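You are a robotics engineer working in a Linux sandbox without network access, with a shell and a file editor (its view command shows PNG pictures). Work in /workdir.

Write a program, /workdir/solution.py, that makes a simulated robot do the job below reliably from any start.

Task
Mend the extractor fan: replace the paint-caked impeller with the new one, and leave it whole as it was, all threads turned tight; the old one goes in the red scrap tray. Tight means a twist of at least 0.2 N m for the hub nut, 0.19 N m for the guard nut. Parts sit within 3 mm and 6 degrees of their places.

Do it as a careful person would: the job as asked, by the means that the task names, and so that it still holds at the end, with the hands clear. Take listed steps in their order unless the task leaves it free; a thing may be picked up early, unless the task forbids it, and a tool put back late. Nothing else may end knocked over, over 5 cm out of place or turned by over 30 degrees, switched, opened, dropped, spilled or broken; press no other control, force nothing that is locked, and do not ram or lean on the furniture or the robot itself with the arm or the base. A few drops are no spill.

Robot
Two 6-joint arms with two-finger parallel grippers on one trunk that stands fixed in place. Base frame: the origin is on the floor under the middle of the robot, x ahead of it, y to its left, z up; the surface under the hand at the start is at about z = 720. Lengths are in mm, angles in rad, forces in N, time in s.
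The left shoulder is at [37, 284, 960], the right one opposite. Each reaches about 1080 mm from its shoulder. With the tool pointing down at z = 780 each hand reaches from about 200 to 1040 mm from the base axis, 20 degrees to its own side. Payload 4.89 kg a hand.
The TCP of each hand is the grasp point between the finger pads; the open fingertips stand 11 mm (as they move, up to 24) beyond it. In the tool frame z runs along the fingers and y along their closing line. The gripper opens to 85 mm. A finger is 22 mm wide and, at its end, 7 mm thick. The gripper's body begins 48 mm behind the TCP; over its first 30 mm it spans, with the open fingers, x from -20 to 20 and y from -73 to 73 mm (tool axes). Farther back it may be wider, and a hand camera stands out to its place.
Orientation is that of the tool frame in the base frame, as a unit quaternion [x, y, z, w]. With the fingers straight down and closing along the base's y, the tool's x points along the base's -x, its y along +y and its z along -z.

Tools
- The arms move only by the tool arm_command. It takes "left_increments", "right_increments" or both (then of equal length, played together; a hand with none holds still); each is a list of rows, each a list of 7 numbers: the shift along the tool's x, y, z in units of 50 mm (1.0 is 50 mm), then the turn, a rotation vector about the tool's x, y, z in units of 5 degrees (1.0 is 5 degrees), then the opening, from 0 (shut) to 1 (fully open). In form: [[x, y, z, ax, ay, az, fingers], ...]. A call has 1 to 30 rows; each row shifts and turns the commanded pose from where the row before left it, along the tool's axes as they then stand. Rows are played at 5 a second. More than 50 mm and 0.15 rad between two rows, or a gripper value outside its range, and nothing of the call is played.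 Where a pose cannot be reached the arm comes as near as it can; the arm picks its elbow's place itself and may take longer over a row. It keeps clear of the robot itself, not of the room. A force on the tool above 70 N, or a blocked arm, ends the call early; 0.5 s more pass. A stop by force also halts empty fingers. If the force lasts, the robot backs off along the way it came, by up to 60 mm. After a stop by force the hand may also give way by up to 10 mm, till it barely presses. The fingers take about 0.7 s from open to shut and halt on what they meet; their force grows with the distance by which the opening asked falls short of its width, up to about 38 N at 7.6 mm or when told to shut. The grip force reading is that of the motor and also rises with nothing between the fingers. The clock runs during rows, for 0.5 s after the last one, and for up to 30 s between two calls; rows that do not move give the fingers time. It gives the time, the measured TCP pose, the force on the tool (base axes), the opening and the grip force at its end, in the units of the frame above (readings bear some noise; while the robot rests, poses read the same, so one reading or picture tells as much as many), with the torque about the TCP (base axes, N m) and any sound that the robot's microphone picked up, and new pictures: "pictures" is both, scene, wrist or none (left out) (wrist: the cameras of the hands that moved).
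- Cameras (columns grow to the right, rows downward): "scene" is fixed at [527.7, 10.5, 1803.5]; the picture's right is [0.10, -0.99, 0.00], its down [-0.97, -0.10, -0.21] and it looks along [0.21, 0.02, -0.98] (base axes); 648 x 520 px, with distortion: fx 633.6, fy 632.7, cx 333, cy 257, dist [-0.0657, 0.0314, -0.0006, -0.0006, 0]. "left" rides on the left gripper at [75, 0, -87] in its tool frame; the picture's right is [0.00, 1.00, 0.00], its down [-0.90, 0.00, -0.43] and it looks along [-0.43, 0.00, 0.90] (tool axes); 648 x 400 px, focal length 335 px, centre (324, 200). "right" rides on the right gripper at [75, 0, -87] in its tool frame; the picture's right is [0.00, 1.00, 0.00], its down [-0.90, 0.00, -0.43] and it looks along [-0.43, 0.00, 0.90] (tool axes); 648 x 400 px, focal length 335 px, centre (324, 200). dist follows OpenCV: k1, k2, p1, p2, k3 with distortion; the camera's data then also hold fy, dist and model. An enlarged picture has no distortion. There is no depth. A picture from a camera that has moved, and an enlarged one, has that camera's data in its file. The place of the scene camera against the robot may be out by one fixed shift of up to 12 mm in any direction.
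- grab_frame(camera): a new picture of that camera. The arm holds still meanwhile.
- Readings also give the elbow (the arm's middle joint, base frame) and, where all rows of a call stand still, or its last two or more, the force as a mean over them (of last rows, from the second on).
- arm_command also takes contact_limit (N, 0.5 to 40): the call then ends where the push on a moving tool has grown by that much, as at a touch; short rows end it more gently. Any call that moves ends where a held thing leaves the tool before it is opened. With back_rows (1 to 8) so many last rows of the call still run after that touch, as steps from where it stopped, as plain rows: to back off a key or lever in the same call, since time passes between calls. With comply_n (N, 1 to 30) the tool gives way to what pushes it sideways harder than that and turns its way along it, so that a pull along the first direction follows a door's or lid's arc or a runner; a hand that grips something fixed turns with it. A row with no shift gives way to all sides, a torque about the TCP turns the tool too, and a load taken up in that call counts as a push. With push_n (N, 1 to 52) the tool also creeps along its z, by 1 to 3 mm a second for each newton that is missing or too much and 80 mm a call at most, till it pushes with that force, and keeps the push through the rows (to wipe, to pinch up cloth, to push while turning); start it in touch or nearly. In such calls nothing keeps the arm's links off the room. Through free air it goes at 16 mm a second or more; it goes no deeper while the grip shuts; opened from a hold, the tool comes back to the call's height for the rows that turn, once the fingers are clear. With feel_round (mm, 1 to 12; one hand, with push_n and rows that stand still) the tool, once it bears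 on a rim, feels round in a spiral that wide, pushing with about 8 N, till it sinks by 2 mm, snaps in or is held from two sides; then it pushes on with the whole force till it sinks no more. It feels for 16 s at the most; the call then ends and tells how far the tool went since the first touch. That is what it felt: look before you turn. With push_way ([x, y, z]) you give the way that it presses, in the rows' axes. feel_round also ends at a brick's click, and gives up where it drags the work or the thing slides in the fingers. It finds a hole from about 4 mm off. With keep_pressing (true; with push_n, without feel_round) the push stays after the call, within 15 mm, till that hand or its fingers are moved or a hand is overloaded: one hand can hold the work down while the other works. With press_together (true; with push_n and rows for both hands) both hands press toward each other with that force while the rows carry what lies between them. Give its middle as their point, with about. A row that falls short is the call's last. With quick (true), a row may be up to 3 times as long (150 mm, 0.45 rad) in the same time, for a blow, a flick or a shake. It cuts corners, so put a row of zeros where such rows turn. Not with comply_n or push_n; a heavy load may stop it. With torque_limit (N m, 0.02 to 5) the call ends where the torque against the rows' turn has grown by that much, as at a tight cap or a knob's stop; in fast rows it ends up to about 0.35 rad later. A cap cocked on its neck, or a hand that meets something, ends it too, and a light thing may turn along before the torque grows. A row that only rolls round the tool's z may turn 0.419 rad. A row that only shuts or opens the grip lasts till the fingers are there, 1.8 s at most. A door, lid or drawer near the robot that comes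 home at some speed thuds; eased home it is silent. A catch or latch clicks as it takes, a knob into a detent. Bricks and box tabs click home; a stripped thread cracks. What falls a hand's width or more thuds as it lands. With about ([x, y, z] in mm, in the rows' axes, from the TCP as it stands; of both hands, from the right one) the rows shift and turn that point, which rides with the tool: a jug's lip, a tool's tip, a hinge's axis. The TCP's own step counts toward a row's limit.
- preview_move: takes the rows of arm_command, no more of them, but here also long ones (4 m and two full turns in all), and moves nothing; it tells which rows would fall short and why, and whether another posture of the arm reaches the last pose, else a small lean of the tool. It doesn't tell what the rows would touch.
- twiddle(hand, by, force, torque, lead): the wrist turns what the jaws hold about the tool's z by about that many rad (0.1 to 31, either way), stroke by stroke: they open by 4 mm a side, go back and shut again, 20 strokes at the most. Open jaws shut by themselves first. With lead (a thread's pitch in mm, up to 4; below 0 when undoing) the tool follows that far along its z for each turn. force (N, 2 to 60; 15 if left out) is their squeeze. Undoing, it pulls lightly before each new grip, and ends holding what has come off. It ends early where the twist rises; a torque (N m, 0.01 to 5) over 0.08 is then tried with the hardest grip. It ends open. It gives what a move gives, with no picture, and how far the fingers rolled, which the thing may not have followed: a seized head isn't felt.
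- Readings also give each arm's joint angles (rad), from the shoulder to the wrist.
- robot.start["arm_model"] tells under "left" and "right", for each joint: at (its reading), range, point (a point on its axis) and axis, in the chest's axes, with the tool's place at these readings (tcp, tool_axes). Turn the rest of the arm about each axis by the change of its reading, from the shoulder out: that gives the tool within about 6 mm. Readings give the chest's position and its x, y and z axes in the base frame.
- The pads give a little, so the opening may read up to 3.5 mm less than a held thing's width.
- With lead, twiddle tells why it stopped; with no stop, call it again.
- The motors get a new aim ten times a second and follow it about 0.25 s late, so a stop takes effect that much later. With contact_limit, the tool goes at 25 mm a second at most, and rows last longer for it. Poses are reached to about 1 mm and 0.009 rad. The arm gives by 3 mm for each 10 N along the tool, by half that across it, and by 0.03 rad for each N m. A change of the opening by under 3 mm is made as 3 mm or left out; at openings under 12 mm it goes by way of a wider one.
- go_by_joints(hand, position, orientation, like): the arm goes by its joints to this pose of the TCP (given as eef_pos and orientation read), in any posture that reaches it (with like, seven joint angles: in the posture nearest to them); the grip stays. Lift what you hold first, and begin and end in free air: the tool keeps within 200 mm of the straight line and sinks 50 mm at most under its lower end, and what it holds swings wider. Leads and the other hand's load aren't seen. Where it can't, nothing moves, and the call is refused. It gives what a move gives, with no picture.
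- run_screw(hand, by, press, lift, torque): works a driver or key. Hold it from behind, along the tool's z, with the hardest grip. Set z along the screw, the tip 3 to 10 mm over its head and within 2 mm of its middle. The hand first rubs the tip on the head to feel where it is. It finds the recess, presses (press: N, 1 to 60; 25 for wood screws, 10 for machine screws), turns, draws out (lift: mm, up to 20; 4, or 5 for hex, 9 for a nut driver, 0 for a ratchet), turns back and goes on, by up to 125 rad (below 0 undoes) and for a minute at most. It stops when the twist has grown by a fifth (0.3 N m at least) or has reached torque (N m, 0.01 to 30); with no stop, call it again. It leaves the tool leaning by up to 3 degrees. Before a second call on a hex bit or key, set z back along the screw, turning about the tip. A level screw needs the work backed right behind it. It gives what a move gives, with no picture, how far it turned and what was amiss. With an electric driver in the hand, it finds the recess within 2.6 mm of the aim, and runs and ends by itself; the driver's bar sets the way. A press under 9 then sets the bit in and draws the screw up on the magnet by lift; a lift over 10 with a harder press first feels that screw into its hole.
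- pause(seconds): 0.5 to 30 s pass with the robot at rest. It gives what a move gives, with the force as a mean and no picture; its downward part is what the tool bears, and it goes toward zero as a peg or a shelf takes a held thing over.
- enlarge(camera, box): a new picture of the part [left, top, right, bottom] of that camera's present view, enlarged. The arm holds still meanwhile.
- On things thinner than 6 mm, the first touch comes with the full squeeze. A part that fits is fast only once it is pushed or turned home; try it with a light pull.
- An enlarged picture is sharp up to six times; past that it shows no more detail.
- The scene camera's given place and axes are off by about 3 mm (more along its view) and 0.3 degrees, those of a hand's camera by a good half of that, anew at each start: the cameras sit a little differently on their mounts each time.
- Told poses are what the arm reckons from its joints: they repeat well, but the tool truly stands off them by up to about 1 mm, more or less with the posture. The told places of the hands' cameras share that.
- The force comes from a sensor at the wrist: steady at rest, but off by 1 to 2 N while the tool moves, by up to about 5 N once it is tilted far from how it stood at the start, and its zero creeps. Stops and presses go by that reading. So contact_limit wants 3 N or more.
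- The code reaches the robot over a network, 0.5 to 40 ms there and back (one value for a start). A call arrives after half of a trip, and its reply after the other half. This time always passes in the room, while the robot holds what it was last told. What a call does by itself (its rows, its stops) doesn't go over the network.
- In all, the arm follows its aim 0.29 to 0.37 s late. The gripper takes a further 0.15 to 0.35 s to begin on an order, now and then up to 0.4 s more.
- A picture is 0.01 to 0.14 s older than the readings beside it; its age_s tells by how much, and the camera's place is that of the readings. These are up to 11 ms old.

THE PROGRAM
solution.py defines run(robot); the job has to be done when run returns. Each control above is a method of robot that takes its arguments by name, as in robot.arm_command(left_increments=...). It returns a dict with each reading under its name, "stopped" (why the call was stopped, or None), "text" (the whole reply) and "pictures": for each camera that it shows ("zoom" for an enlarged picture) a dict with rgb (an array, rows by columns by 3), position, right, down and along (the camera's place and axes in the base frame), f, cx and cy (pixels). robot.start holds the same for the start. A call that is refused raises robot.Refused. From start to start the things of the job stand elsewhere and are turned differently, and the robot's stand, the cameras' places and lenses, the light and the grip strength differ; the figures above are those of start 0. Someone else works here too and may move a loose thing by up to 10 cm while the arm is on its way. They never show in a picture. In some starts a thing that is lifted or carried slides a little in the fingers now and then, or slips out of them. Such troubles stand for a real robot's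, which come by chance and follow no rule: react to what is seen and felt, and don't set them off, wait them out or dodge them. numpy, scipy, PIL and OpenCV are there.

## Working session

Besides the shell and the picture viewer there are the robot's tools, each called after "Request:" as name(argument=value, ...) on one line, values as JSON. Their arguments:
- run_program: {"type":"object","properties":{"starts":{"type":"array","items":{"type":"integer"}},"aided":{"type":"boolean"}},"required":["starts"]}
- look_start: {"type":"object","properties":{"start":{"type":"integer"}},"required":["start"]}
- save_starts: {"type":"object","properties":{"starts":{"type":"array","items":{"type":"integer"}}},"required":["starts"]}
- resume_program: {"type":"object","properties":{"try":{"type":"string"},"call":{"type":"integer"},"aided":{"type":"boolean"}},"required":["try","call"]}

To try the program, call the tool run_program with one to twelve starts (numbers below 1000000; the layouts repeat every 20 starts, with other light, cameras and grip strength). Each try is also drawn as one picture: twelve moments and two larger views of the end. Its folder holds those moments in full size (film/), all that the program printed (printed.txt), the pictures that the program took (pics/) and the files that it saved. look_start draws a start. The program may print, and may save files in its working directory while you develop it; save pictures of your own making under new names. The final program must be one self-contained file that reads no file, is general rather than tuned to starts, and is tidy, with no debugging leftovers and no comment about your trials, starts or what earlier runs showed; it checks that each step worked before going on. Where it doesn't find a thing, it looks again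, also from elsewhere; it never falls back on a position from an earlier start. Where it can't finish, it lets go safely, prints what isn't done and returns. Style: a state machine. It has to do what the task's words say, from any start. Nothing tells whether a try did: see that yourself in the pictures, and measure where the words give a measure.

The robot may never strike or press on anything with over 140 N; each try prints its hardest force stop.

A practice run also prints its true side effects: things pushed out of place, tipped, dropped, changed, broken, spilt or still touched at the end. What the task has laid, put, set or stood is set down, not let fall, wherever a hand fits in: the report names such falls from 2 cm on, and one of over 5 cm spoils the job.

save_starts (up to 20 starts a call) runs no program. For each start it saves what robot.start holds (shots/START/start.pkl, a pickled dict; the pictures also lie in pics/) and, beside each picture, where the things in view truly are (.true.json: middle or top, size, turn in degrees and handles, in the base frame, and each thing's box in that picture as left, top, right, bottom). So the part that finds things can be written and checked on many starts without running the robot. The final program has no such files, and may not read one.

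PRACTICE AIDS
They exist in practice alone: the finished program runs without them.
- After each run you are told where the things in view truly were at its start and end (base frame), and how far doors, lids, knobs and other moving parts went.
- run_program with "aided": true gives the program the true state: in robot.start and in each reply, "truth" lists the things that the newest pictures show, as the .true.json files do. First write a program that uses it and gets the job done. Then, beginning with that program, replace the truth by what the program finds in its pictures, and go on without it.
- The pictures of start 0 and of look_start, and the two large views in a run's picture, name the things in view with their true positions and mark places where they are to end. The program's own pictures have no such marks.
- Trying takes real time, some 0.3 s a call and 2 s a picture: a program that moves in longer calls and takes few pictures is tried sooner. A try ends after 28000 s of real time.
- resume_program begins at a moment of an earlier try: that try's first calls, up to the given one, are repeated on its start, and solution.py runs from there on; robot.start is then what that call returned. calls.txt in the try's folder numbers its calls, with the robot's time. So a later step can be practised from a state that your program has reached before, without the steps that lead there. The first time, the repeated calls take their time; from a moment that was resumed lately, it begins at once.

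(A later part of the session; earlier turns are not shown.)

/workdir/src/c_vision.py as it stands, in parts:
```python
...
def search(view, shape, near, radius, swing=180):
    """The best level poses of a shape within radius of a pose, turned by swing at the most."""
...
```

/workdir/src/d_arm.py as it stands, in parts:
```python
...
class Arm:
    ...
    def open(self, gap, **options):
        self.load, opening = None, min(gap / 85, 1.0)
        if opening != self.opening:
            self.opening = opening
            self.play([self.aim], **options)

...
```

Request:
run_program(starts=[91,92,93,94,95,96,97,98,99,100,101,102], aided=true)

```text
start 91: the program ran to its end; ended at 1189 s after 749 calls; force stops 0; side effects: none; picture: runs/037_start91/film.png
truly, at the start (base frame, mm): new impeller middle [614.0, 248.0, 740.0], turned -117.0 degrees; fan guard middle [775.0, -95.0, 811.0], turned -90.0 degrees; guard nut middle [775.0, -9.0, 813.0], turned -90.0 degrees; guard nut middle [775.0, -181.0, 813.0], turned -90.0 degrees; paint-caked impeller middle [775.0, -98.0, 768.0], turned -90.0 degrees; fan scrap top [853.0, 251.0, 732.0], turned -90.0 degrees; fan housing middle [775.0, -95.0, 770.0], turned -90.0 degrees; red scrap tray middle [853.0, 251.0, 743.0], turned -90.0 degrees; extractor fan board middle [775.0, -95.0, 724.0], turned -90.0 degrees
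truly, at the end (base frame, mm): new impeller middle [774.0, -98.0, 768.0], turned -90.0 degrees; fan guard middle [775.0, -95.0, 811.0], turned -90.0 degrees; guard nut middle [775.0, -9.0, 813.0], turned 174.0 degrees; guard nut middle [774.0, -181.0, 813.0], turned 62.0 degrees; paint-caked impeller middle [855.0, 248.0, 744.0], turned -88.0 degrees; fan scrap top [853.0, 251.0, 732.0], turned -90.0 degrees; red scrap tray middle [853.0, 251.0, 743.0], turned -90.0 degrees
While trying to take off the second guard nut: the second guard nut slipped out of the fingers.
While trying to take off the old impeller: the old impeller slipped out of the fingers.
The hub nut is tightened to 0.41 N m.
The first guard nut is tightened to 0.37 N m.
The second guard nut is tightened to 0.37 N m.
The fan is mended.

start 92: the program ran to its end; ended at 1196 s after 735 calls; force stops 0; side effects: none; picture: runs/037_start92/film.png
truly, at the start (base frame, mm): new impeller middle [729.0, 241.0, 739.0], turned 10.0 degrees; fan guard middle [825.0, -195.0, 811.0], turned -90.0 degrees; hub nut middle [825.0, -195.0, 788.0], turned -90.0 degrees; guard nut middle [825.0, -109.0, 813.0], turned -90.0 degrees; guard nut middle [825.0, -281.0, 813.0], turned -90.0 degrees; paint-caked impeller middle [825.0, -198.0, 768.0], turned -90.0 degrees; fan scrap top [903.0, 151.0, 732.0], turned -90.0 degrees; red scrap tray middle [903.0, 151.0, 743.0], turned -90.0 degrees; fan housing middle [825.0, -195.0, 770.0], turned -90.0 degrees; extractor fan board middle [825.0, -195.0, 724.0], turned -90.0 degrees
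truly, at the end (base frame, mm): new impeller middle [828.0, -196.0, 768.0], turned -18.0 degrees; fan guard middle [825.0, -195.0, 811.0], turned -90.0 degrees; hub nut middle [825.0, -195.0, 788.0], turned 68.0 degrees; guard nut middle [825.0, -109.0, 813.0], turned -164.0 degrees; guard nut middle [824.0, -281.0, 813.0], turned 164.0 degrees; paint-caked impeller middle [904.0, 149.0, 744.0], turned -90.0 degrees; fan scrap top [903.0, 151.0, 732.0], turned -90.0 degrees
While trying to take off the hub nut: the hub nut slipped out of the fingers.
The hub nut is tightened to 0.35 N m.
The first guard nut is tightened to 0.40 N m.
The second guard nut is tightened to 0.44 N m.
The fan is mended.

start 93: the program ran to its end; ended at 1130 s after 701 calls; force stops 0; side effects: none; picture: runs/037_start93/film.png
truly, at the start (base frame, mm): new impeller middle [689.0, 272.0, 740.0], turned -13.0 degrees; fan guard middle [825.0, -145.0, 811.0], turned -90.0 degrees; hub nut middle [825.0, -145.0, 788.0], turned -90.0 degrees; guard nut middle [825.0, -59.0, 813.0], turned -90.0 degrees; guard nut middle [825.0, -231.0, 813.0], turned -90.0 degrees; paint-caked impeller middle [825.0, -148.0, 768.0], turned -90.0 degrees; fan scrap top [903.0, 201.0, 732.0], turned -90.0 degrees; fan housing middle [825.0, -145.0, 770.0], turned -90.0 degrees; red scrap tray middle [903.0, 201.0, 743.0], turned -90.0 degrees; extractor fan board middle [825.0, -145.0, 724.0], turned -90.0 degrees
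truly, at the end (base frame, mm): new impeller middle [828.0, -146.0, 768.0], turned -18.0 degrees; fan guard middle [825.0, -145.0, 811.0], turned -90.0 degrees; guard nut middle [825.0, -59.0, 813.0], turned 179.0 degrees; guard nut middle [825.0, -231.0, 813.0], turned 174.0 degrees; paint-caked impeller middle [903.0, 196.0, 744.0], turned -90.0 degrees; fan scrap top [903.0, 201.0, 732.0], turned -90.0 degrees
The hub nut is tightened to 0.45 N m.
The first guard nut is tightened to 0.43 N m.
The second guard nut is tightened to 0.34 N m.
The fan is mended.

start 94: the program ran to its end; ended at 1095 s after 704 calls; force stops 0; side effects: none; picture: runs/037_start94/film.png
truly, at the start (base frame, mm): new impeller middle [646.0, 202.0, 738.0], turned -51.0 degrees; fan guard middle [825.0, -95.0, 811.0], turned -90.0 degrees; hub nut middle [825.0, -95.0, 788.0], turned -90.0 degrees; guard nut middle [825.0, -9.0, 813.0], turned -90.0 degrees; guard nut middle [825.0, -181.0, 813.0], turned -90.0 degrees; paint-caked impeller middle [825.0, -98.0, 768.0], turned -90.0 degrees; fan scrap top [903.0, 251.0, 732.0], turned -90.0 degrees; fan housing middle [825.0, -95.0, 770.0], turned -90.0 degrees; extractor fan board middle [825.0, -95.0, 724.0], turned -90.0 degrees
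truly, at the end (base frame, mm): new impeller middle [828.0, -96.0, 768.0], turned -18.0 degrees; fan guard middle [826.0, -95.0, 811.0], turned -90.0 degrees; hub nut middle [825.0, -95.0, 788.0], turned -178.0 degrees; guard nut middle [825.0, -9.0, 813.0], turned -179.0 degrees; guard nut middle [825.0, -181.0, 813.0], turned 173.0 degrees; paint-caked impeller middle [905.0, 248.0, 744.0], turned -90.0 degrees
The hub nut is tightened to 0.43 N m.
The first guard nut is tightened to 0.40 N m.
The second guard nut is tightened to 0.43 N m.
The fan is mended.

start 95: the program ran to its end; ended at 1142 s after 686 calls; force stops 0; side effects: none; picture: runs/037_start95/film.png
truly, at the start (base frame, mm): new impeller middle [702.0, 300.0, 740.0], turned -99.0 degrees; fan guard middle [825.0, -95.0, 811.0], turned -90.0 degrees; hub nut middle [825.0, -95.0, 788.0], turned -90.0 degrees; guard nut middle [825.0, -9.0, 813.0], turned -90.0 degrees; guard nut middle [825.0, -181.0, 813.0], turned -90.0 degrees; paint-caked impeller middle [825.0, -98.0, 768.0], turned -90.0 degrees; fan scrap top [903.0, 251.0, 732.0], turned -90.0 degrees; fan housing middle [825.0, -95.0, 770.0], turned -90.0 degrees; extractor fan board middle [825.0, -95.0, 724.0], turned -90.0 degrees; red scrap tray middle [903.0, 251.0, 743.0], turned -90.0 degrees
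truly, at the end (base frame, mm): new impeller middle [825.0, -99.0, 768.0], turned -90.0 degrees; fan guard middle [825.0, -95.0, 811.0], turned -90.0 degrees; guard nut middle [825.0, -9.0, 813.0], turned 156.0 degrees; guard nut middle [825.0, -181.0, 813.0], turned -144.0 degrees; paint-caked impeller middle [903.0, 247.0, 744.0], turned -90.0 degrees; fan scrap top [903.0, 251.0, 732.0], turned -90.0 degrees
The hub nut is tightened to 0.37 N m.
The first guard nut is tightened to 0.39 N m.
The second guard nut is tightened to 0.35 N m.
The fan is mended.

start 96: the program ran to its end; ended at 1546 s after 933 calls; force stops 0; side effects: none; picture: runs/037_start96/film.png
truly, at the start (base frame, mm): new impeller middle [722.0, 247.0, 740.0], turned -17.0 degrees; fan guard middle [825.0, -145.0, 811.0], turned -90.0 degrees; hub nut middle [825.0, -145.0, 788.0], turned -90.0 degrees; guard nut middle [825.0, -59.0, 813.0], turned -90.0 degrees; guard nut middle [825.0, -231.0, 813.0], turned -90.0 degrees; paint-caked impeller middle [825.0, -148.0, 768.0], turned -90.0 degrees; fan scrap top [903.0, 201.0, 732.0], turned -90.0 degrees; fan housing middle [825.0, -145.0, 770.0], turned -90.0 degrees; extractor fan board middle [825.0, -145.0, 724.0], turned -90.0 degrees
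truly, at the end (base frame, mm): new impeller middle [827.0, -146.0, 768.0], turned -18.0 degrees; fan guard middle [825.0, -145.0, 811.0], turned -90.0 degrees; hub nut middle [825.0, -145.0, 788.0], turned -148.0 degrees; guard nut middle [824.0, -59.0, 813.0], turned -174.0 degrees; guard nut middle [825.0, -231.0, 813.0], turned -77.0 degrees; paint-caked impeller middle [902.0, 197.0, 744.0], turned -90.0 degrees; fan scrap top [903.0, 201.0, 732.0], turned -90.0 degrees
While trying to take off the second guard nut: the second guard nut slipped out of the fingers.
While trying to put on the new impeller: the new impeller slid in the fingers.
The hub nut is tightened to 0.39 N m.
The first guard nut is tightened to 0.34 N m.
The second guard nut is tightened to 0.36 N m.
While trying to tighten the second guard nut: the second guard nut does not sit right.
While trying to tighten the second guard nut: the second guard nut slid in the fingers.
The second guard nut is tightened to 0.42 N m.
The fan is mended.

start 97: the program ran to its end; ended at 1404 s after 908 calls; force stops 0; side effects: none; picture: runs/037_start97/film.png
truly, at the start (base frame, mm): new impeller middle [695.0, 90.0, 740.0], turned 159.0 degrees; fan guard middle [825.0, -195.0, 811.0], turned -90.0 degrees; hub nut middle [825.0, -195.0, 788.0], turned -90.0 degrees; guard nut middle [825.0, -109.0, 813.0], turned -90.0 degrees; guard nut middle [825.0, -281.0, 813.0], turned -90.0 degrees; paint-caked impeller middle [825.0, -198.0, 768.0], turned -90.0 degrees; fan scrap top [903.0, 151.0, 732.0], turned -90.0 degrees; fan housing middle [825.0, -195.0, 770.0], turned -90.0 degrees; extractor fan board middle [825.0, -195.0, 724.0], turned -90.0 degrees; red scrap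 tray middle [903.0, 151.0, 743.0], turned -90.0 degrees
truly, at the end (base frame, mm): new impeller middle [822.0, -192.0, 768.0], turned 126.0 degrees; fan guard middle [825.0, -195.0, 811.0], turned -90.0 degrees; hub nut middle [825.0, -195.0, 788.0], turned 175.0 degrees; guard nut middle [825.0, -109.0, 813.0], turned -115.0 degrees; guard nut middle [824.0, -281.0, 813.0], turned 167.0 degrees; paint-caked impeller middle [904.0, 148.0, 744.0], turned -90.0 degrees; fan scrap top [903.0, 151.0, 732.0], turned -90.0 degrees
While trying to take off the guard: the guard slipped out of the fingers.
While trying to put on the new impeller: the new impeller slipped out of the fingers.
The hub nut is tightened to 0.40 N m.
While trying to tighten the first guard nut: the fingers did not get round the first guard nut.
While trying to tighten the first guard nut: the first guard nut slipped out of the fingers.
The first guard nut is tightened to 0.36 N m.
The second guard nut is tightened to 0.36 N m.
The fan is mended.

start 98: the program ran to its end; ended at 1187 s after 730 calls; force stops 0; side effects: none; picture: runs/037_start98/film.png
truly, at the start (base frame, mm): new impeller middle [601.0, 230.0, 738.0], turned 93.0 degrees; fan guard middle [775.0, -145.0, 811.0], turned -90.0 degrees; hub nut middle [775.0, -145.0, 788.0], turned -90.0 degrees; guard nut middle [775.0, -59.0, 813.0], turned -90.0 degrees; guard nut middle [775.0, -231.0, 813.0], turned -90.0 degrees; paint-caked impeller middle [775.0, -148.0, 768.0], turned -90.0 degrees; fan scrap top [853.0, 201.0, 732.0], turned -90.0 degrees; fan housing middle [775.0, -145.0, 770.0], turned -90.0 degrees; extractor fan board middle [775.0, -145.0, 724.0], turned -90.0 degrees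; red scrap tray middle [853.0, 201.0, 743.0], turned -90.0 degrees
truly, at the end (base frame, mm): new impeller middle [773.0, -142.0, 768.0], turned 126.0 degrees; fan guard middle [775.0, -144.0, 811.0], turned -90.0 degrees; guard nut middle [775.0, -59.0, 813.0], turned -177.0 degrees; guard nut middle [775.0, -231.0, 813.0], turned 169.0 degrees; paint-caked impeller middle [856.0, 198.0, 744.0], turned -81.0 degrees; fan scrap top [853.0, 201.0, 732.0], turned -90.0 degrees; red scrap tray middle [853.0, 201.0, 743.0], turned -90.0 degrees
While trying to fetch the new impeller: the new impeller slipped out of the fingers.
The hub nut is tightened to 0.34 N m.
The first guard nut is tightened to 0.36 N m.
The second guard nut is tightened to 0.42 N m.
The fan is mended.

start 99: the program ran to its end; ended at 1110 s after 691 calls; force stops 0; side effects: none; picture: runs/037_start99/film.png
truly, at the start (base frame, mm): new impeller middle [672.0, 168.0, 740.0], turned 104.0 degrees; fan guard middle [775.0, -145.0, 811.0], turned -90.0 degrees; hub nut middle [775.0, -145.0, 788.0], turned -90.0 degrees; guard nut middle [775.0, -59.0, 813.0], turned -90.0 degrees; guard nut middle [775.0, -231.0, 813.0], turned -90.0 degrees; paint-caked impeller middle [775.0, -148.0, 768.0], turned -90.0 degrees; fan scrap top [853.0, 201.0, 732.0], turned -90.0 degrees; red scrap tray middle [853.0, 201.0, 743.0], turned -90.0 degrees; fan housing middle [775.0, -145.0, 770.0], turned -90.0 degrees; extractor fan board middle [775.0, -145.0, 724.0], turned -90.0 degrees
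truly, at the end (base frame, mm): new impeller middle [773.0, -142.0, 768.0], turned 126.0 degrees; fan guard middle [775.0, -144.0, 811.0], turned -90.0 degrees; guard nut middle [775.0, -59.0, 813.0], turned 178.0 degrees; guard nut middle [775.0, -231.0, 813.0], turned 160.0 degrees; paint-caked impeller middle [853.0, 197.0, 744.0], turned -90.0 degrees; fan scrap top [853.0, 201.0, 732.0], turned -90.0 degrees; red scrap tray middle [853.0, 201.0, 743.0], turned -90.0 degrees
The hub nut is tightened to 0.37 N m.
The first guard nut is tightened to 0.42 N m.
The second guard nut is tightened to 0.34 N m.
The fan is mended.

start 100: the program ran to its end; ended at 1131 s after 692 calls; force stops 0; side effects: none; picture: runs/037_start100/film.png
truly, at the start (base frame, mm): new impeller middle [703.0, 179.0, 740.0], turned 105.0 degrees; fan guard middle [825.0, -95.0, 811.0], turned -90.0 degrees; hub nut middle [825.0, -95.0, 788.0], turned -90.0 degrees; guard nut middle [825.0, -9.0, 813.0], turned -90.0 degrees; guard nut middle [825.0, -181.0, 813.0], turned -90.0 degrees; paint-caked impeller middle [825.0, -98.0, 768.0], turned -90.0 degrees; fan scrap top [903.0, 251.0, 732.0], turned -90.0 degrees; red scrap tray middle [903.0, 251.0, 743.0], turned -90.0 degrees; fan housing middle [825.0, -95.0, 770.0], turned -90.0 degrees; extractor fan board middle [825.0, -95.0, 724.0], turned -90.0 degrees
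truly, at the end (base frame, mm): new impeller middle [823.0, -92.0, 768.0], turned 126.0 degrees; fan guard middle [826.0, -95.0, 811.0], turned -90.0 degrees; guard nut middle [825.0, -9.0, 813.0], turned -172.0 degrees; guard nut middle [825.0, -181.0, 813.0], turned -156.0 degrees; paint-caked impeller middle [904.0, 248.0, 744.0], turned -90.0 degrees; fan scrap top [903.0, 251.0, 732.0], turned -90.0 degrees
The hub nut is tightened to 0.36 N m.
The first guard nut is tightened to 0.34 N m.
The second guard nut is tightened to 0.35 N m.
The fan is mended.

start 101: the program ran to its end; ended at 1877 s after 1165 calls; force stops 0; side effects: none; picture: runs/037_start101/film.png
truly, at the start (base frame, mm): new impeller middle [708.0, 250.0, 740.0], turned -173.0 degrees; fan guard middle [825.0, -45.0, 811.0], turned -90.0 degrees; guard nut middle [825.0, 41.0, 813.0], turned -90.0 degrees; guard nut middle [825.0, -131.0, 813.0], turned -90.0 degrees; paint-caked impeller middle [825.0, -48.0, 768.0], turned -90.0 degrees; fan scrap top [903.0, 301.0, 732.0], turned -90.0 degrees; red scrap tray middle [903.0, 301.0, 743.0], turned -90.0 degrees
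truly, at the end (base frame, mm): new impeller middle [822.0, -46.0, 768.0], turned -162.0 degrees; fan guard middle [825.0, -45.0, 811.0], turned -90.0 degrees; guard nut middle [825.0, 41.0, 813.0], turned 165.0 degrees; guard nut middle [824.0, -131.0, 813.0], turned 176.0 degrees; paint-caked impeller middle [902.0, 297.0, 744.0], turned -89.0 degrees; fan scrap top [903.0, 301.0, 732.0], turned -90.0 degrees
While trying to take off the old impeller: the old impeller slipped out of the fingers.
The hub nut is tightened to 0.49 N m.
While trying to tighten the hub nut: the hub nut does not sit right.
The hub nut is tightened to 0.36 N m.
While trying to tighten the hub nut: the hub nut does not sit right.
While trying to tighten the hub nut: the hub nut slid in the fingers.
The hub nut is tightened to 0.35 N m.
While trying to tighten the hub nut: the hub nut does not sit right.
The hub nut is tightened to 0.40 N m.
The first guard nut is tightened to 0.38 N m.
The second guard nut is tightened to 0.43 N m.
The fan is mended.

start 102: the program ran to its end; ended at 1138 s after 703 calls; force stops 0; side effects: none; picture: runs/037_start102/film.png
truly, at the start (base frame, mm): new impeller middle [699.0, 166.0, 740.0], turned -53.0 degrees; fan guard middle [825.0, -95.0, 811.0], turned -90.0 degrees; hub nut middle [825.0, -95.0, 788.0], turned -90.0 degrees; guard nut middle [825.0, -9.0, 813.0], turned -90.0 degrees; guard nut middle [825.0, -181.0, 813.0], turned -90.0 degrees; paint-caked impeller middle [825.0, -98.0, 768.0], turned -90.0 degrees; fan scrap top [903.0, 251.0, 732.0], turned -90.0 degrees; fan housing middle [825.0, -95.0, 770.0], turned -90.0 degrees; red scrap tray middle [903.0, 251.0, 743.0], turned -90.0 degrees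; extractor fan board middle [825.0, -95.0, 724.0], turned -90.0 degrees
truly, at the end (base frame, mm): new impeller middle [828.0, -96.0, 768.0], turned -18.0 degrees; fan guard middle [825.0, -95.0, 811.0], turned -90.0 degrees; hub nut middle [825.0, -95.0, 788.0], turned -179.0 degrees; guard nut middle [825.0, -9.0, 813.0], turned -175.0 degrees; guard nut middle [825.0, -181.0, 813.0], turned 176.0 degrees; paint-caked impeller middle [904.0, 247.0, 744.0], turned -91.0 degrees; fan scrap top [903.0, 251.0, 732.0], turned -90.0 degrees
The hub nut is tightened to 0.44 N m.
The first guard nut is tightened to 0.37 N m.
The second guard nut is tightened to 0.37 N m.
The fan is mended.
```

```bash
cd /workdir; for r in 037_start101 037_start96; do grep CALIB runs/$r/log.txt; grep -B9 "does not sit right" runs/$r/log.txt | grep -E "fit|SETBACK|  T " | cut -c1-175; done; python3 - <<'E'
import re,glob,numpy as np,collections
# measured pose in check_seated against the calibrated housing
out=collections.defaultdict(list)
for f in sorted(glob.glob('/workdir/runs/0[23][067]_start*/log.txt')):
    H=None;prev='';st=''
    for l in open(f):
        if 'CALIB' in l and H is None: H=[float(x) for x in re.findall(r'\[(.*?)\]',l)[2].split()]
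        if l.startswith('== STATE'): st=l.split('call')[0][9:].strip()
        if l.startswith('  #'): prev=l
        if 'fit identify' in l and 'check_seated' in prev:
            v=[float(x) for x in re.search(r'\] \[(.*?)\] d',l)[1].split()]
            z={'tighten the hub nut':52,'put on the guard':74,'put on the new impeller':28}.get(st,77)
            out[st].append((v[3],v[2]-H[2]-z,f.split('/')[-2]))
for k,v in out.items():
    print(k,len(v),'tilt',np.percentile([a for a,b,c in v],[50,90]).round(1),sorted([(a,c) for a,b,c in v])[-5:],'dz',np.percentile([b for a,b,c in v],[0,10,50,90,100]).round(1))
E
```

```text
      CALIB [ 1.52 -1.65  0.91] [-0.1  -0.02 -0.15] [824.48 -44.15 727.52   0.   -89.98] share 0.72
      CALIB [-2.4  -0.81  0.75] [ 0.12  0.04 -0.07] [824.52 -44.14 727.57   0.   -89.99] share 0.75
            T hub nut (825.0, -45.0, 788.0, -179.0, 0)
      fit identify<measure HUB_NUT[0] v [73, 74] [825.16 -43.48 780.18   4.25 -11.16] d [0.87 0.86 0.66] stray 1.39 share 0.83
!! SETBACK tighten the hub nut : Setback('the hub nut does not sit right')
      fit identify<measure HUB_NUT[0] v [82, 83] [824.6  -43.98 779.81   3.1  -23.31] d [-0.27  0.37  0.47] stray 0.92 share 0.69
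!! SETBACK tighten the hub nut : Setback('the hub nut does not sit right')
      fit identify<measure HUB_NUT[0] v [98, 99] [825.32 -43.76 779.89   3.34 -23.43] d [ 0.98  0.2  -0.12] stray 1.01 share 0.80
!! SETBACK tighten the hub nut : Setback('the hub nut does not sit right')
      CALIB [0.75 2.43 3.23] [-0.42  0.09 -0.15] [ 824.97 -145.25  727.57    0.    -89.94] share 0.83
      CALIB [ 1.49  1.8  -3.22] [ 0.   -0.17  0.1 ] [ 824.97 -145.2   727.5     0.    -89.94] share 0.89
      fit identify<measure GUARD_NUT[0] v [107, 108] [ 825.54 -231.01  804.1     3.01  -31.15] d [0.25 0.04 0.59] stray 0.82 share 0.81
!! SETBACK tighten the second guard nut : Setback('the second guard nut does not sit right')
put on the new impeller 47 tilt [0.2 0.4] [(0.41, '027_start65'), (0.46, '037_start98'), (0.47, '036_start236'), (0.64, '030_start86'), (0.79, '027_start61')] dz [-0.7 -0.4  0.1  0.4  0.8]
tighten the hub nut 50 tilt [1.3 2.3] [(2.35, '037_start93'), (2.55, '030_start81'), (3.1, '037_start101'), (3.34, '037_start101'), (4.25, '037_start101')] dz [-1.1 -0.4 -0.1  0.3  0.8]
put on the guard 47 tilt [0.3 0.6] [(0.57, '030_start80'), (0.61, '030_start79'), (0.61, '036_start244'), (0.69, '030_start90'), (0.99, '027_start55')] dz [-0.4 -0.1  0.4  0.8  0.9]
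tighten the first guard nut 47 tilt [0.8 1.6] [(1.73, '030_start81'), (1.92, '030_start89'), (1.96, '030_start87'), (1.97, '037_start100'), (1.99, '027_start56')] dz [-0.7 -0.4  0.   0.4  0.9]
tighten the second guard nut 48 tilt [1.5 2. ] [(2.07, '027_start58'), (2.34, '027_start66'), (2.43, '027_start59'), (2.58, '030_start87'), (3.01, '037_start96')] dz [-0.9 -0.5 -0.1  0.4  0.7]
```

```bash
cd /workdir && cat build.sh && wc -l src/*.py && cat src/e_job.py
```

```text
#!/bin/bash
# ./build.sh final | dev [extra python line]
cd /workdir
cat src/a_*.py src/b_*.py src/c_*.py src/d_*.py src/e_*.py > solution.py
if [ "$1" = dev ]; then cat src/z_dev.py >> solution.py; echo "$2" >> solution.py; fi
python3 -m py_compile solution.py && python3 -m pyflakes solution.py 2>/dev/null | head
   85 src/a_geometry.py
  131 src/b_shapes.py
  224 src/c_vision.py
  179 src/d_arm.py
  525 src/e_job.py
   96 src/z_dev.py
 1240 total
# ---------------------------------------------------------------------------------------------
# The job. The right arm works on the fan. The left arm, leaning so that its elbow stays under
# the shelf, ferries the impellers between the right arm and the far end of the bench.
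# ---------------------------------------------------------------------------------------------

WORK_AREA = shift(820, -120, 728) @ turn(z=-90)
SPARES_AREA, TRAY_AREA = shift(-140, 330), shift(60, 320)
UNDER_SHELF = (-100, 350, 175)
LOOKOUTS = [(0, 0), (-40, 40), (0, -130), (0, 130), (-130, 0), (110, 0), (-130, -150), (-130, 150)]
PROBES = [(0, 0), (1.2, 0), (-1.2, 0), (0, 1.2), (0, -1.2), (0, 0)]
REACH = 860.0
HAND_RADIUS, HAND_DEPTH, CLEARANCE, STAND_OFF = 85.0, 25.0, 10.0, 55.0

PITCH = 1.0
BEARING, TIGHT = 0.12, 0.33     # N m
ATTEMPTS = 10


class Workshop:
    """What the robot knows of the things on the bench, and how it handles them."""

    def __init__(self, robot):
        self.right = Arm(robot, "right", DOWN, 0, home=(560, -520, 950))
        self.left = Arm(robot, "left", turn(z=-145) @ turn(y=42) @ DOWN, 11, home=(480, 240, 900))
        self.housing = Part("housing", [CLOSED_FAN], RING_TOP + TAB_TOP + NUT_TOP)
        self.tray = Part("scrap tray", [TRAY], TRAY_TOP, red=True)
        self.guard = Part("guard", [GUARD], BOSS_TOP, width=40, depth=9.4, seat=shift(z=RING_TOP),
                          peg=STUD_TOP, spot=(0, -290), seated=True)
        self.guard_nuts = [
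            Part(f"{name} guard nut", GUARD_NUT, NUT_TOP, red=False, width=26, depth=9.8,
                 seat=shift(x, 0, RING_TOP + TAB_TOP), peg=STUD_TOP, spot=spot, seated=True)
            for name, x, spot in (("first", -STUD_SPAN, (-270, -240)),
                                  ("second", STUD_SPAN, (-270, -370)))]
        self.hub_nut = Part("hub nut", HUB_NUT, NUT_TOP, red=True, width=26, depth=10.5,
                            seat=shift(z=MOTOR_TOP + HUB_TOP), peg=SHAFT_TOP, spot=(-270, -110),
                            seated=True)
        self.old, self.new = (
            Part(f"{name} impeller", [IMPELLER], HUB_TOP, width=38, depth=9.5,
                 seat=shift(z=MOTOR_TOP), peg=SHAFT_TOP, spot=(-260, 60), seated=name == "old")
            for name in ("old", "new"))
        self.nuts = [*self.guard_nuts, self.hub_nut]
        self.parts = [self.housing, self.tray, self.guard, self.old, self.new, *self.nuts]
        self.bench = shift(*place(WORK_AREA))

    # Moving about

    def others(self, part):
        return [other for other in self.parts if other is not part and other.pose is not None]

    def room(self, pose, part):
        """The distance from a place to the nearest thing other than part."""
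        return min(apart(pose, other.pose) - other.shape.radius for other in self.others(part))

    def safe(self, arm, tool):
        """The tool's pose, raised as far as hand and load need to clear all that stands near."""
        radius = max(HAND_RADIUS, arm.load.shape.radius if arm.load else 0)
        tops = [other.height for other in self.others(arm.load)
                if apart(other.pose, tool) < radius + other.shape.radius]
        hang = -place(arm.stance @ arm.held)[2] if arm.load else HAND_DEPTH
        floor = max(tops + [place(self.bench)[2]]) + CLEARANCE + hang
        return shift(z=max(floor - place(tool)[2], 0)) @ tool

    def travel(self, arm, goal):
        """Go over whatever is in the way to above a goal; a load is carried as low as can be."""
        if arm is self.right and (abs(arm.roll) > 120 or tilt(arm.aim @ DOWN) > 20):
            raised = self.safe(arm, arm.aim)
            arm.move(raised, shift(*place(raised)) @ turn(z=arm.yaw) @ DOWN)
            arm.roll_to(0)
        goal = self.safe(arm, goal)
        for _ in range(2):
            way = [self.safe(arm, shift(z=-500 if arm.load else 0) @ pose)
                   for pose in line(arm.aim, goal, 30)]
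            heights = maximum_filter1d([place(pose)[2] for pose in way], 3 if arm.load else 1)
            way = [shift(z=z - place(pose)[2]) @ pose for z, pose in zip(heights, way)]
            arm.move(self.safe(arm, arm.aim), *way, goal)
            arm.aim = arm.pose
            if np.linalg.norm(place(arm.pose) - place(goal)) < 5:
                return
        raise Setback(f"the {arm.side} arm fell short of its goal")

    def go_home(self, arm):
        if apart(arm.aim, arm.home) > 10:
            self.travel(arm, arm.home)

    def viewpoint(self, arm, near, height):
        """A pose of the hand from which its camera overlooks a place."""
        ahead = unit((arm.stance @ arm.mount)[:3, 2] * [1, 1, 0])
        spot = place(near) - 0.35 * height * ahead + [0, 0, height]
        if arm is self.left:
            spot = np.minimum(spot, apply(self.bench, UNDER_SHELF))
        out = (spot - arm.base) * [1, 1, 0]
        spot -= unit(out) * max(np.linalg.norm(out) - REACH, 0)
        return shift(*spot) @ arm.stance

    # Seeing

    def recognise(self, view, part, near, radius):
        """Take the part's pose from a view; tells whether it shows within radius of a pose."""
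        found = [(*search(view, shape, rough, 6)[0], shape) for shape in part.postures
                 for score, rough in search(view, shape, near, radius) if score > 0.3]
        for score, pose, shape in sorted(found, key=lambda candidate: -candidate[0]):
            if score < 0.45:
                break
            pose, share = fit([view], shape, pose, FREE if part.width else ROUGH, (4, 2, 1))
            red = view.is_red(apply(pose, shape.edges[:, :3] * [0.85, 0.85, 1]))
            twin = any(other.width == part.width and apart(other.pose, pose) < 15
                       for other in self.others(part))
            if share > AGREEMENT and not twin and part.red in (None, red):
                part.pose = pose if part.width else level(pose)
                return True
        return False

    def find(self, arm, part, near=None):
        """Look for a part round its last known place, from one viewpoint after another."""
        last, near = part.pose, level(part.pose if near is None else near)
        floors = [place(self.bench)[2] - (4 if part.width else 0)]
        if part.width and apart(near, self.housing.pose) < self.housing.shape.radius + 30:
            floors += [place(self.housing.pose)[2] + z for z in (place(part.seat)[2], STUD_TOP)]
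        for lookout in LOOKOUTS:
            middles = [shift(*lookout, floor - place(near)[2]) @ near for floor in floors]
            self.travel(arm, self.viewpoint(arm, middles[0], 170 + part.shape.radius))
            arm.open(85)
            view = arm.look()
            for middle in middles:
                if self.recognise(view, part, middle, 130 + part.shape.radius / 2):
                    if not part.width or self.measure(arm, part):
                        return
        part.pose = last
        raise Setback(f"the {part.name} is nowhere to be seen")

    def measure(self, arm, part):
        """Take a part's exact pose from two close views; tells whether it was still there."""
        over = self.safe(arm, self.grasp(arm, part) @ shift(z=-STAND_OFF))
        aside = shift(0, 60, -25)
        if arm is self.right:
            aside = turn(z=80 if self.grip_yaw(arm, part) > 0 else -80)
        arm.open(part.width + 20)
        self.travel(arm, over @ aside)
        views = [arm.look(part)]
        arm.move(over)
        views.append(arm.look(part))
        shapes = part.postures[:1] if part.seated else part.postures
        posture, pose, share = identify(views, shapes, level(part.pose), part.top)
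        if share > AGREEMENT:
            part.posture, part.pose = posture, level(pose) if tilt(pose) < 2.5 else pose
        return share > AGREEMENT

    def follow_housing(self):
        """Note any small move of the housing; tells whether it shows about where it was."""
        pose, share = fit([self.right.look()], BASE_PLATE, self.housing.pose, FLAT)
        if share > AGREEMENT and stray(BASE_PLATE, pose, self.housing.pose) > 1.8:
            self.housing.pose = pose
        return share > AGREEMENT

    def visit_housing(self):
        """Clear the way for the right arm, and make sure of the housing and what sits in it."""
        self.go_home(self.left)
        for _ in range(2):
            self.travel(self.right, shift(*apply(self.housing.pose, [0, 0, 165])) @ DOWN)
            if self.follow_housing():
                for part in self.parts:
                    part.pose = self.seat(part) if part.seated else part.pose
                return
            self.find(self.right, self.housing)
        raise Setback("the housing does not show clearly")

    def seat(self, part):
        return self.housing.pose @ part.seat

    def check_seated(self, part):
        part.seated = True
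        if not self.measure(self.right, part):
            raise Setback(f"the {part.name} does not show in its place")
        error = inv(self.seat(part)) @ part.pose
        askew = abs(wrap(heading(error), part.shape.period)) if part.shape.period else 0
        if np.linalg.norm(place(error)) > 3 or tilt(error) > 3 or askew > 3.5:
            raise Setback(f"the {part.name} does not sit right")

    # Taking and putting

    def grip_yaw(self, arm, part):
        """How to turn the hand: the guard's tabs in view, or else the fingers clear of things."""
        if part is self.guard:
            return wrap(heading(part.pose) + 90, 180)
        if arm is self.left or apart(part.pose, self.housing.pose) < STUD_SPAN + 5:
            return 0

        def finger_room(yaw):
            hand = shift(*place(part.pose)) @ turn(z=yaw)
            fingers = [hand @ shift(y=side * (part.width / 2 + 20)) for side in (1, -1)]
            return min(15, *(self.room(finger, part) for finger in fingers))

        if part.posture == ON_SIDE:
            return max(wrap(heading(part.pose) + np.array([0, 90]), 180), key=finger_room)
        return max((0, 45, -45, 85), key=finger_room)

    def grasp(self, arm, part):
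        yaw = self.grip_yaw(arm, part) - heading(part.pose)
        return (part.pose @ shift(z=part.top - part.depth) @ turn(z=yaw) @ arm.stance
                @ shift(arm.heel, 0, -finger_reach(part.width)))

    def pick(self, arm, part):
        """Find a part and grip it where it is; a nut that has tumbled is stood up first."""
        for _ in range(5):
            if not self.measure(arm, part):
                self.find(arm, part)
            self.grip(arm, part)
            if part.posture == UPRIGHT:
                return
            self.put_aside(arm)
            self.tip_over(part)
        raise Setback(f"the {part.name} does not stand upright")

    def grip(self, arm, part):
        blocked = arm.move(self.grasp(arm, part), pace=4, contact_limit=TOUCH)
        pose, share = fit([arm.look(part)], part.shape, part.pose, SNUG)
        if blocked or share < 0.5 or apart(pose, part.pose) > 2.5:
            raise Setback(f"the fingers did not get round the {part.name}")
        arm.shut_on(part)
        if part in self.nuts and part.posture == UPRIGHT and self.room(part.pose, part) > 50:
            self.regrip(part, arm.roll - 90)
        part.pose, _ = fit([arm.look(part)], part.shape, part.pose, SNUG)
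        arm.held = inv(arm.pose) @ part.pose

    def is_fast(self, arm):
        """Whether the load resists a light pull, twice over; if not, it is left a little raised."""
        return all(arm.rise(8, pace=1, contact_limit=TOUCH) for _ in range(2))

    def lift(self, arm):
        part = arm.load
        if arm.move(self.safe(arm, shift(z=5) @ arm.aim), pace=5, contact_limit=2 * TOUCH):
            raise Setback(f"the {part.name} caught on something")
        part.seated = False

    def holding_at(self, arm, where, yaw=0.0):
        """The pose of the hand that holds its load at a place."""
        tool = turn(z=yaw) @ arm.stance
        return shift(*place(where) - place(tool @ arm.held)) @ tool

    def lower(self, arm, where, slack):
        """Lower the load until it bears; tells whether that was within slack above a place."""
        part = arm.load
        for limit in (TOUCH, 2 * TOUCH):
            arm.rise(place(where)[2] - place(part.pose)[2] - 12, pace=2, contact_limit=limit)
            if place(part.pose)[2] < place(where)[2] + slack:
                return True
        return False

    def release(self, arm):
        arm.open(max(arm.gap + 20, 45))
        arm.move(arm.aim @ shift(z=-30))

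    def put_aside(self, arm):
        part = arm.load
        self.lift(arm)
        spots = [self.bench @ shift(*part.spot) @ shift(*offset)
                 for offset in ((0, 0), (-70, 0), (0, -70), (-70, -70), (70, -70))]
        spot = max(spots, key=lambda pose: min(self.room(pose, part) - part.shape.radius, 40))
        yaw = wrap(-heading(arm.stance @ arm.held), 180) if part.posture == ON_SIDE else 0
        self.travel(arm, self.holding_at(arm, spot, yaw))
        self.lower(arm, spot, 4)
        self.release(arm)

    def tip_over(self, nut):
        """Give a nut that lies put aside a quarter turn towards the robot.

        The fingers come in leaning and take it by its upper far corner, so that they stay
        clear of the bench both before and after the turn.
        """
        arm, foot = self.right, shift(*place(nut.pose))
        body = apply(inv(foot) @ nut.pose, nut.shape.edges[:, :3])
        near_side, height = body[:, 0].min(), body[:, 2].max()
        grasp = (foot @ shift(near_side + 7.5, 0, 11.5) @ turn(y=60) @ DOWN
                 @ shift(z=-finger_reach(nut.width)))
        arm.move(shift(z=40) @ grasp)
        if arm.move(grasp, pace=4, contact_limit=TOUCH):
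            raise Setback(f"the fingers did not get round the {nut.name}")
        arm.shut_on(nut)
        hand = inv(foot @ shift(z=height / 2)) @ arm.aim
        arm.move(*(foot @ shift(z=25) @ turn(y=-angle) @ hand for angle in range(0, 91, 6)))
        arm.rise(-25, pace=2, contact_limit=TOUCH)
        self.release(arm)
        nut.pose = foot

    def bring_to_seat(self, part):
        """Carry the part over its seat, and see that neither it nor the housing has moved."""
        arm = self.right
        self.lift(arm)
        self.travel(arm, self.holding_at(arm, self.seat(part)))
        if not self.follow_housing():
            raise Setback("the housing has moved")
        view, expected = arm.look(part), arm.pose @ arm.held
        pose, share = fit([view], part.shape, expected, SNUG)
        if share < 0.5 or stray(part.shape, pose, expected) > 1.0:
            raise Setback(f"the {part.name} slid in the fingers")

    def line_up(self, part, yaw, probe):
        """Hold the part just over its stud or shaft."""
        entry = shift(*probe, part.peg + 4 - place(part.seat)[2]) @ self.seat(part)
        self.right.settle(self.holding_at(self.right, entry, yaw))

    # Threads

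    def regrip(self, nut, end):
        """Let go, roll towards end by whole flats and grip again; gives the torque's zero."""
        arm = self.right
        nut.pose = shift(*place(arm.pose)[:2], place(nut.pose)[2])
        arm.open(nut.width + 13)
        arm.move(shift(*place(self.grasp(arm, nut))) @ turn(z=arm.yaw) @ DOWN)
        arm.twist(45 * np.trunc(1.02 * (end - arm.roll) / 45))
        zero = arm.torque
        arm.shut_on(nut)
        return zero

    def unscrew(self, nut):
        for _ in range(13):
            if not self.is_fast(self.right):
                return
            self.regrip(nut, STROKE_END)
            self.right.roll_to(-STROKE_END, PITCH, comply_n=YIELD)
        raise Setback(f"the {nut.name} does not come off")

    def start_thread(self, nut):
        arm = self.right
        self.bring_to_seat(nut)
        arm.held[:2, 3] = 0     # Grips from two sides have centred the nut.
        for probe in PROBES:
            arm.roll_to(-STROKE_END)
            self.line_up(nut, arm.yaw, probe)
            if not arm.rise(-9, pace=1.4, contact_limit=TOUCH):
                raise Setback(f"the {nut.name} does not meet its thread")
            arm.roll_to(STROKE_END, PITCH, push_n=5, comply_n=YIELD)
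            if self.is_fast(arm):
                return
            self.lift(arm)
        raise Setback(f"the {nut.name} does not catch its thread")

    def screw_home(self, nut):
        for _ in range(10):
            self.regrip(nut, -STROKE_END)
            bears = self.right.roll_to(STROKE_END, PITCH, comply_n=YIELD, torque_limit=BEARING)
            if bears and self.tighten(nut):
                return
        raise Setback(f"the {nut.name} does not get tight")

    def tighten(self, nut):
        """Turn a nut that bears in small steps; tells whether the twist came up to TIGHT."""
        arm, twists = self.right, [0, 0]
        zero = self.regrip(nut, -STROKE_END)
        for _ in range(18):
            arm.twist(4)
            twists.append(arm.torque - zero)
            if np.mean(twists[-3:]) > TIGHT:
                print(f"The {nut.name} is tightened to {np.mean(twists[-3:]):.2f} N m.")
                return True
        return False


class Repair(Workshop):
    """The state machine. Each state starts and ends with empty hands, so it can be entered anew."""

    def states(self):
        first, second = self.guard_nuts
        return [
            ("draw back the left arm", self.draw_back),
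            ("find the fan", self.survey_fan),
            ("find the new impeller", self.survey_spares),
            ("take off the first guard nut", partial(self.take_off_nut, first)),
            ("take off the second guard nut", partial(self.take_off_nut, second)),
            ("take off the guard", self.take_off_guard),
            ("take off the hub nut", partial(self.take_off_nut, self.hub_nut)),
            ("take off the old impeller", self.take_off_impeller),
            ("put the old impeller in the scrap tray", self.scrap_old_impeller),
            ("fetch the new impeller", self.fetch_new_impeller),
            ("put on the new impeller", partial(self.put_on, self.new)),
            ("tighten the hub nut", partial(self.put_on_nut, self.hub_nut)),
            ("put on the guard", partial(self.put_on, self.guard)),
            ("tighten the first guard nut", partial(self.put_on_nut, first)),
            ("tighten the second guard nut", partial(self.put_on_nut, second)),
            ("take the hands away", self.clear_hands),
        ]

    def run(self, refusal):
        states, setbacks = self.states(), 0
        while states and setbacks < ATTEMPTS:
            name, step = states[0]
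            try:
                step()
                states, setbacks = states[1:], 0
            except (Setback, refusal) as reason:
                print(f"While trying to {name}: {reason}.")
                setbacks += 1
                self.recover(refusal)
        if states:
            with suppress(Setback, refusal):
                self.clear_hands()
                states = states[:-1]
        if states:
            print("Not done: " + ", ".join(name for name, _ in states) + ".")
        else:
            print("The fan is mended.")

    def recover(self, refusal):
        """Get both hands empty and off the work: a loose load is put aside, a fast one let go."""
        for arm in (self.right, self.left):
            for _ in range(3):
                with suppress(Setback, refusal):
                    part = arm.load
                    if part and not (apart(part.pose, self.seat(part)) < 5 and self.is_fast(arm)):
                        self.put_aside(arm)
                    elif apart(arm.aim, arm.home) > 10:
                        self.release(arm)
                    break

    def draw_back(self):
        self.left.move(shift(450, 180, place(self.left.aim)[2]) @ DOWN, self.left.home)

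    def survey_fan(self):
        """Find the fan, feel its height, and set the right camera true by views from all round."""
        arm, housing = self.right, self.housing
        self.find(arm, housing, WORK_AREA)
        boss = shift(*apply(housing.pose, [0, 0, RING_TOP + BOSS_TOP + finger_reach(0)])) @ DOWN
        arm.open(0)
        self.travel(arm, shift(z=25) @ boss)
        if not arm.rise(-45, pace=2, contact_limit=TOUCH):
            raise Setback("the guard was not felt")
        guess = shift(z=place(arm.pose)[2] - place(boss)[2]) @ housing.pose
        arm.rise(40)
        arm.open(85)
        views = []
        for along, roll in ((0, -135), (60, -45), (-60, 45), (0, 135)):
            arm.move(shift(*apply(guess, [along, 0, 170]) - place(arm.aim)) @ arm.aim)
            arm.roll_to(roll)
            views.append(arm.look())
        housing.pose = self.true_camera(arm, views, guess, (5, 5, 0.3, 0.01, 0.01, 3))
        housing.postures = [BASE_PLATE]
        self.bench = shift(*place(housing.pose))

    def true_camera(self, arm, views, guess, slack):
        trim, pose, share = calibrate(views, CLOSED_FAN, guess, slack)
        if share < AGREEMENT:
            raise Setback(f"the {arm.side} camera's views of the fan disagree")
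        arm.mount = trim @ arm.mount
        return pose

    def survey_spares(self):
        """Set the left camera true on the fan, and see that the new impeller is at hand."""
        self.go_home(self.right)
        views = []
        for spot in ((-200, 30, 175), (-130, 50, 175)):
            self.travel(self.left, self.bench @ shift(*spot) @ self.left.stance)
            views.append(self.left.look())
        self.true_camera(self.left, views, self.housing.pose, (0.3, 0.3, 0.3, 0.01, 0.01, 0.05))
        self.find(self.left, self.new, self.bench @ SPARES_AREA)

    def take_off_nut(self, nut):
        self.visit_housing()
        self.pick(self.right, nut)
        self.unscrew(nut)
        self.put_aside(self.right)

    def take_off_guard(self):
        self.visit_housing()
        self.pick(self.right, self.guard)
        self.put_aside(self.right)

    def take_off_impeller(self):
        self.visit_housing()
        self.pick(self.right, self.old)
        if self.old.seated:
            self.new.seat = self.old.seat @ turn(z=heading(inv(self.housing.pose) @ self.old.pose))
        self.put_aside(self.right)

    def scrap_old_impeller(self):
        arm, tray = self.left, self.tray
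        self.go_home(self.right)
        self.find(arm, tray, self.bench @ TRAY_AREA)
        self.pick(arm, self.old)
        self.lift(arm)
        self.travel(arm, self.holding_at(arm, tray.pose))
        if not self.recognise(arm.look(), tray, tray.pose, 110):
            raise Setback("the scrap tray has moved")
        self.travel(arm, self.holding_at(arm, tray.pose))
        if not self.lower(arm, tray.pose @ shift(z=TRAY_FLOOR), 8):
            raise Setback("the old impeller does not go down into the tray")
        self.release(arm)
        if not self.measure(arm, self.old) or apart(self.old.pose, tray.pose) > 25:
            raise Setback("the old impeller does not show in the tray")

    def fetch_new_impeller(self):
        self.pick(self.left, self.new)
        self.put_aside(self.left)

    def put_on(self, part):
        arm = self.right
        self.visit_housing()
        self.pick(arm, part)
        self.bring_to_seat(part)
        yaw = wrap(heading(self.seat(part)) - heading(arm.stance @ arm.held), part.shape.period)
        for probe in PROBES:
            self.line_up(part, yaw, probe)
            if self.lower(arm, self.seat(part), 1.5):
                break
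        else:
            raise Setback(f"the {part.name} does not go on")
        self.release(arm)
        self.check_seated(part)

    def put_on_nut(self, nut):
        arm = self.right
        self.visit_housing()
        self.pick(arm, nut)
        self.unscrew(nut)       # Only after a setback can it be on its thread.
        self.start_thread(nut)
        self.screw_home(nut)
        self.release(arm)
        self.check_seated(nut)

    def clear_hands(self):
        self.go_home(self.right)
        self.go_home(self.left)


def run(robot):
    Repair(robot).run(robot.Refused)
```

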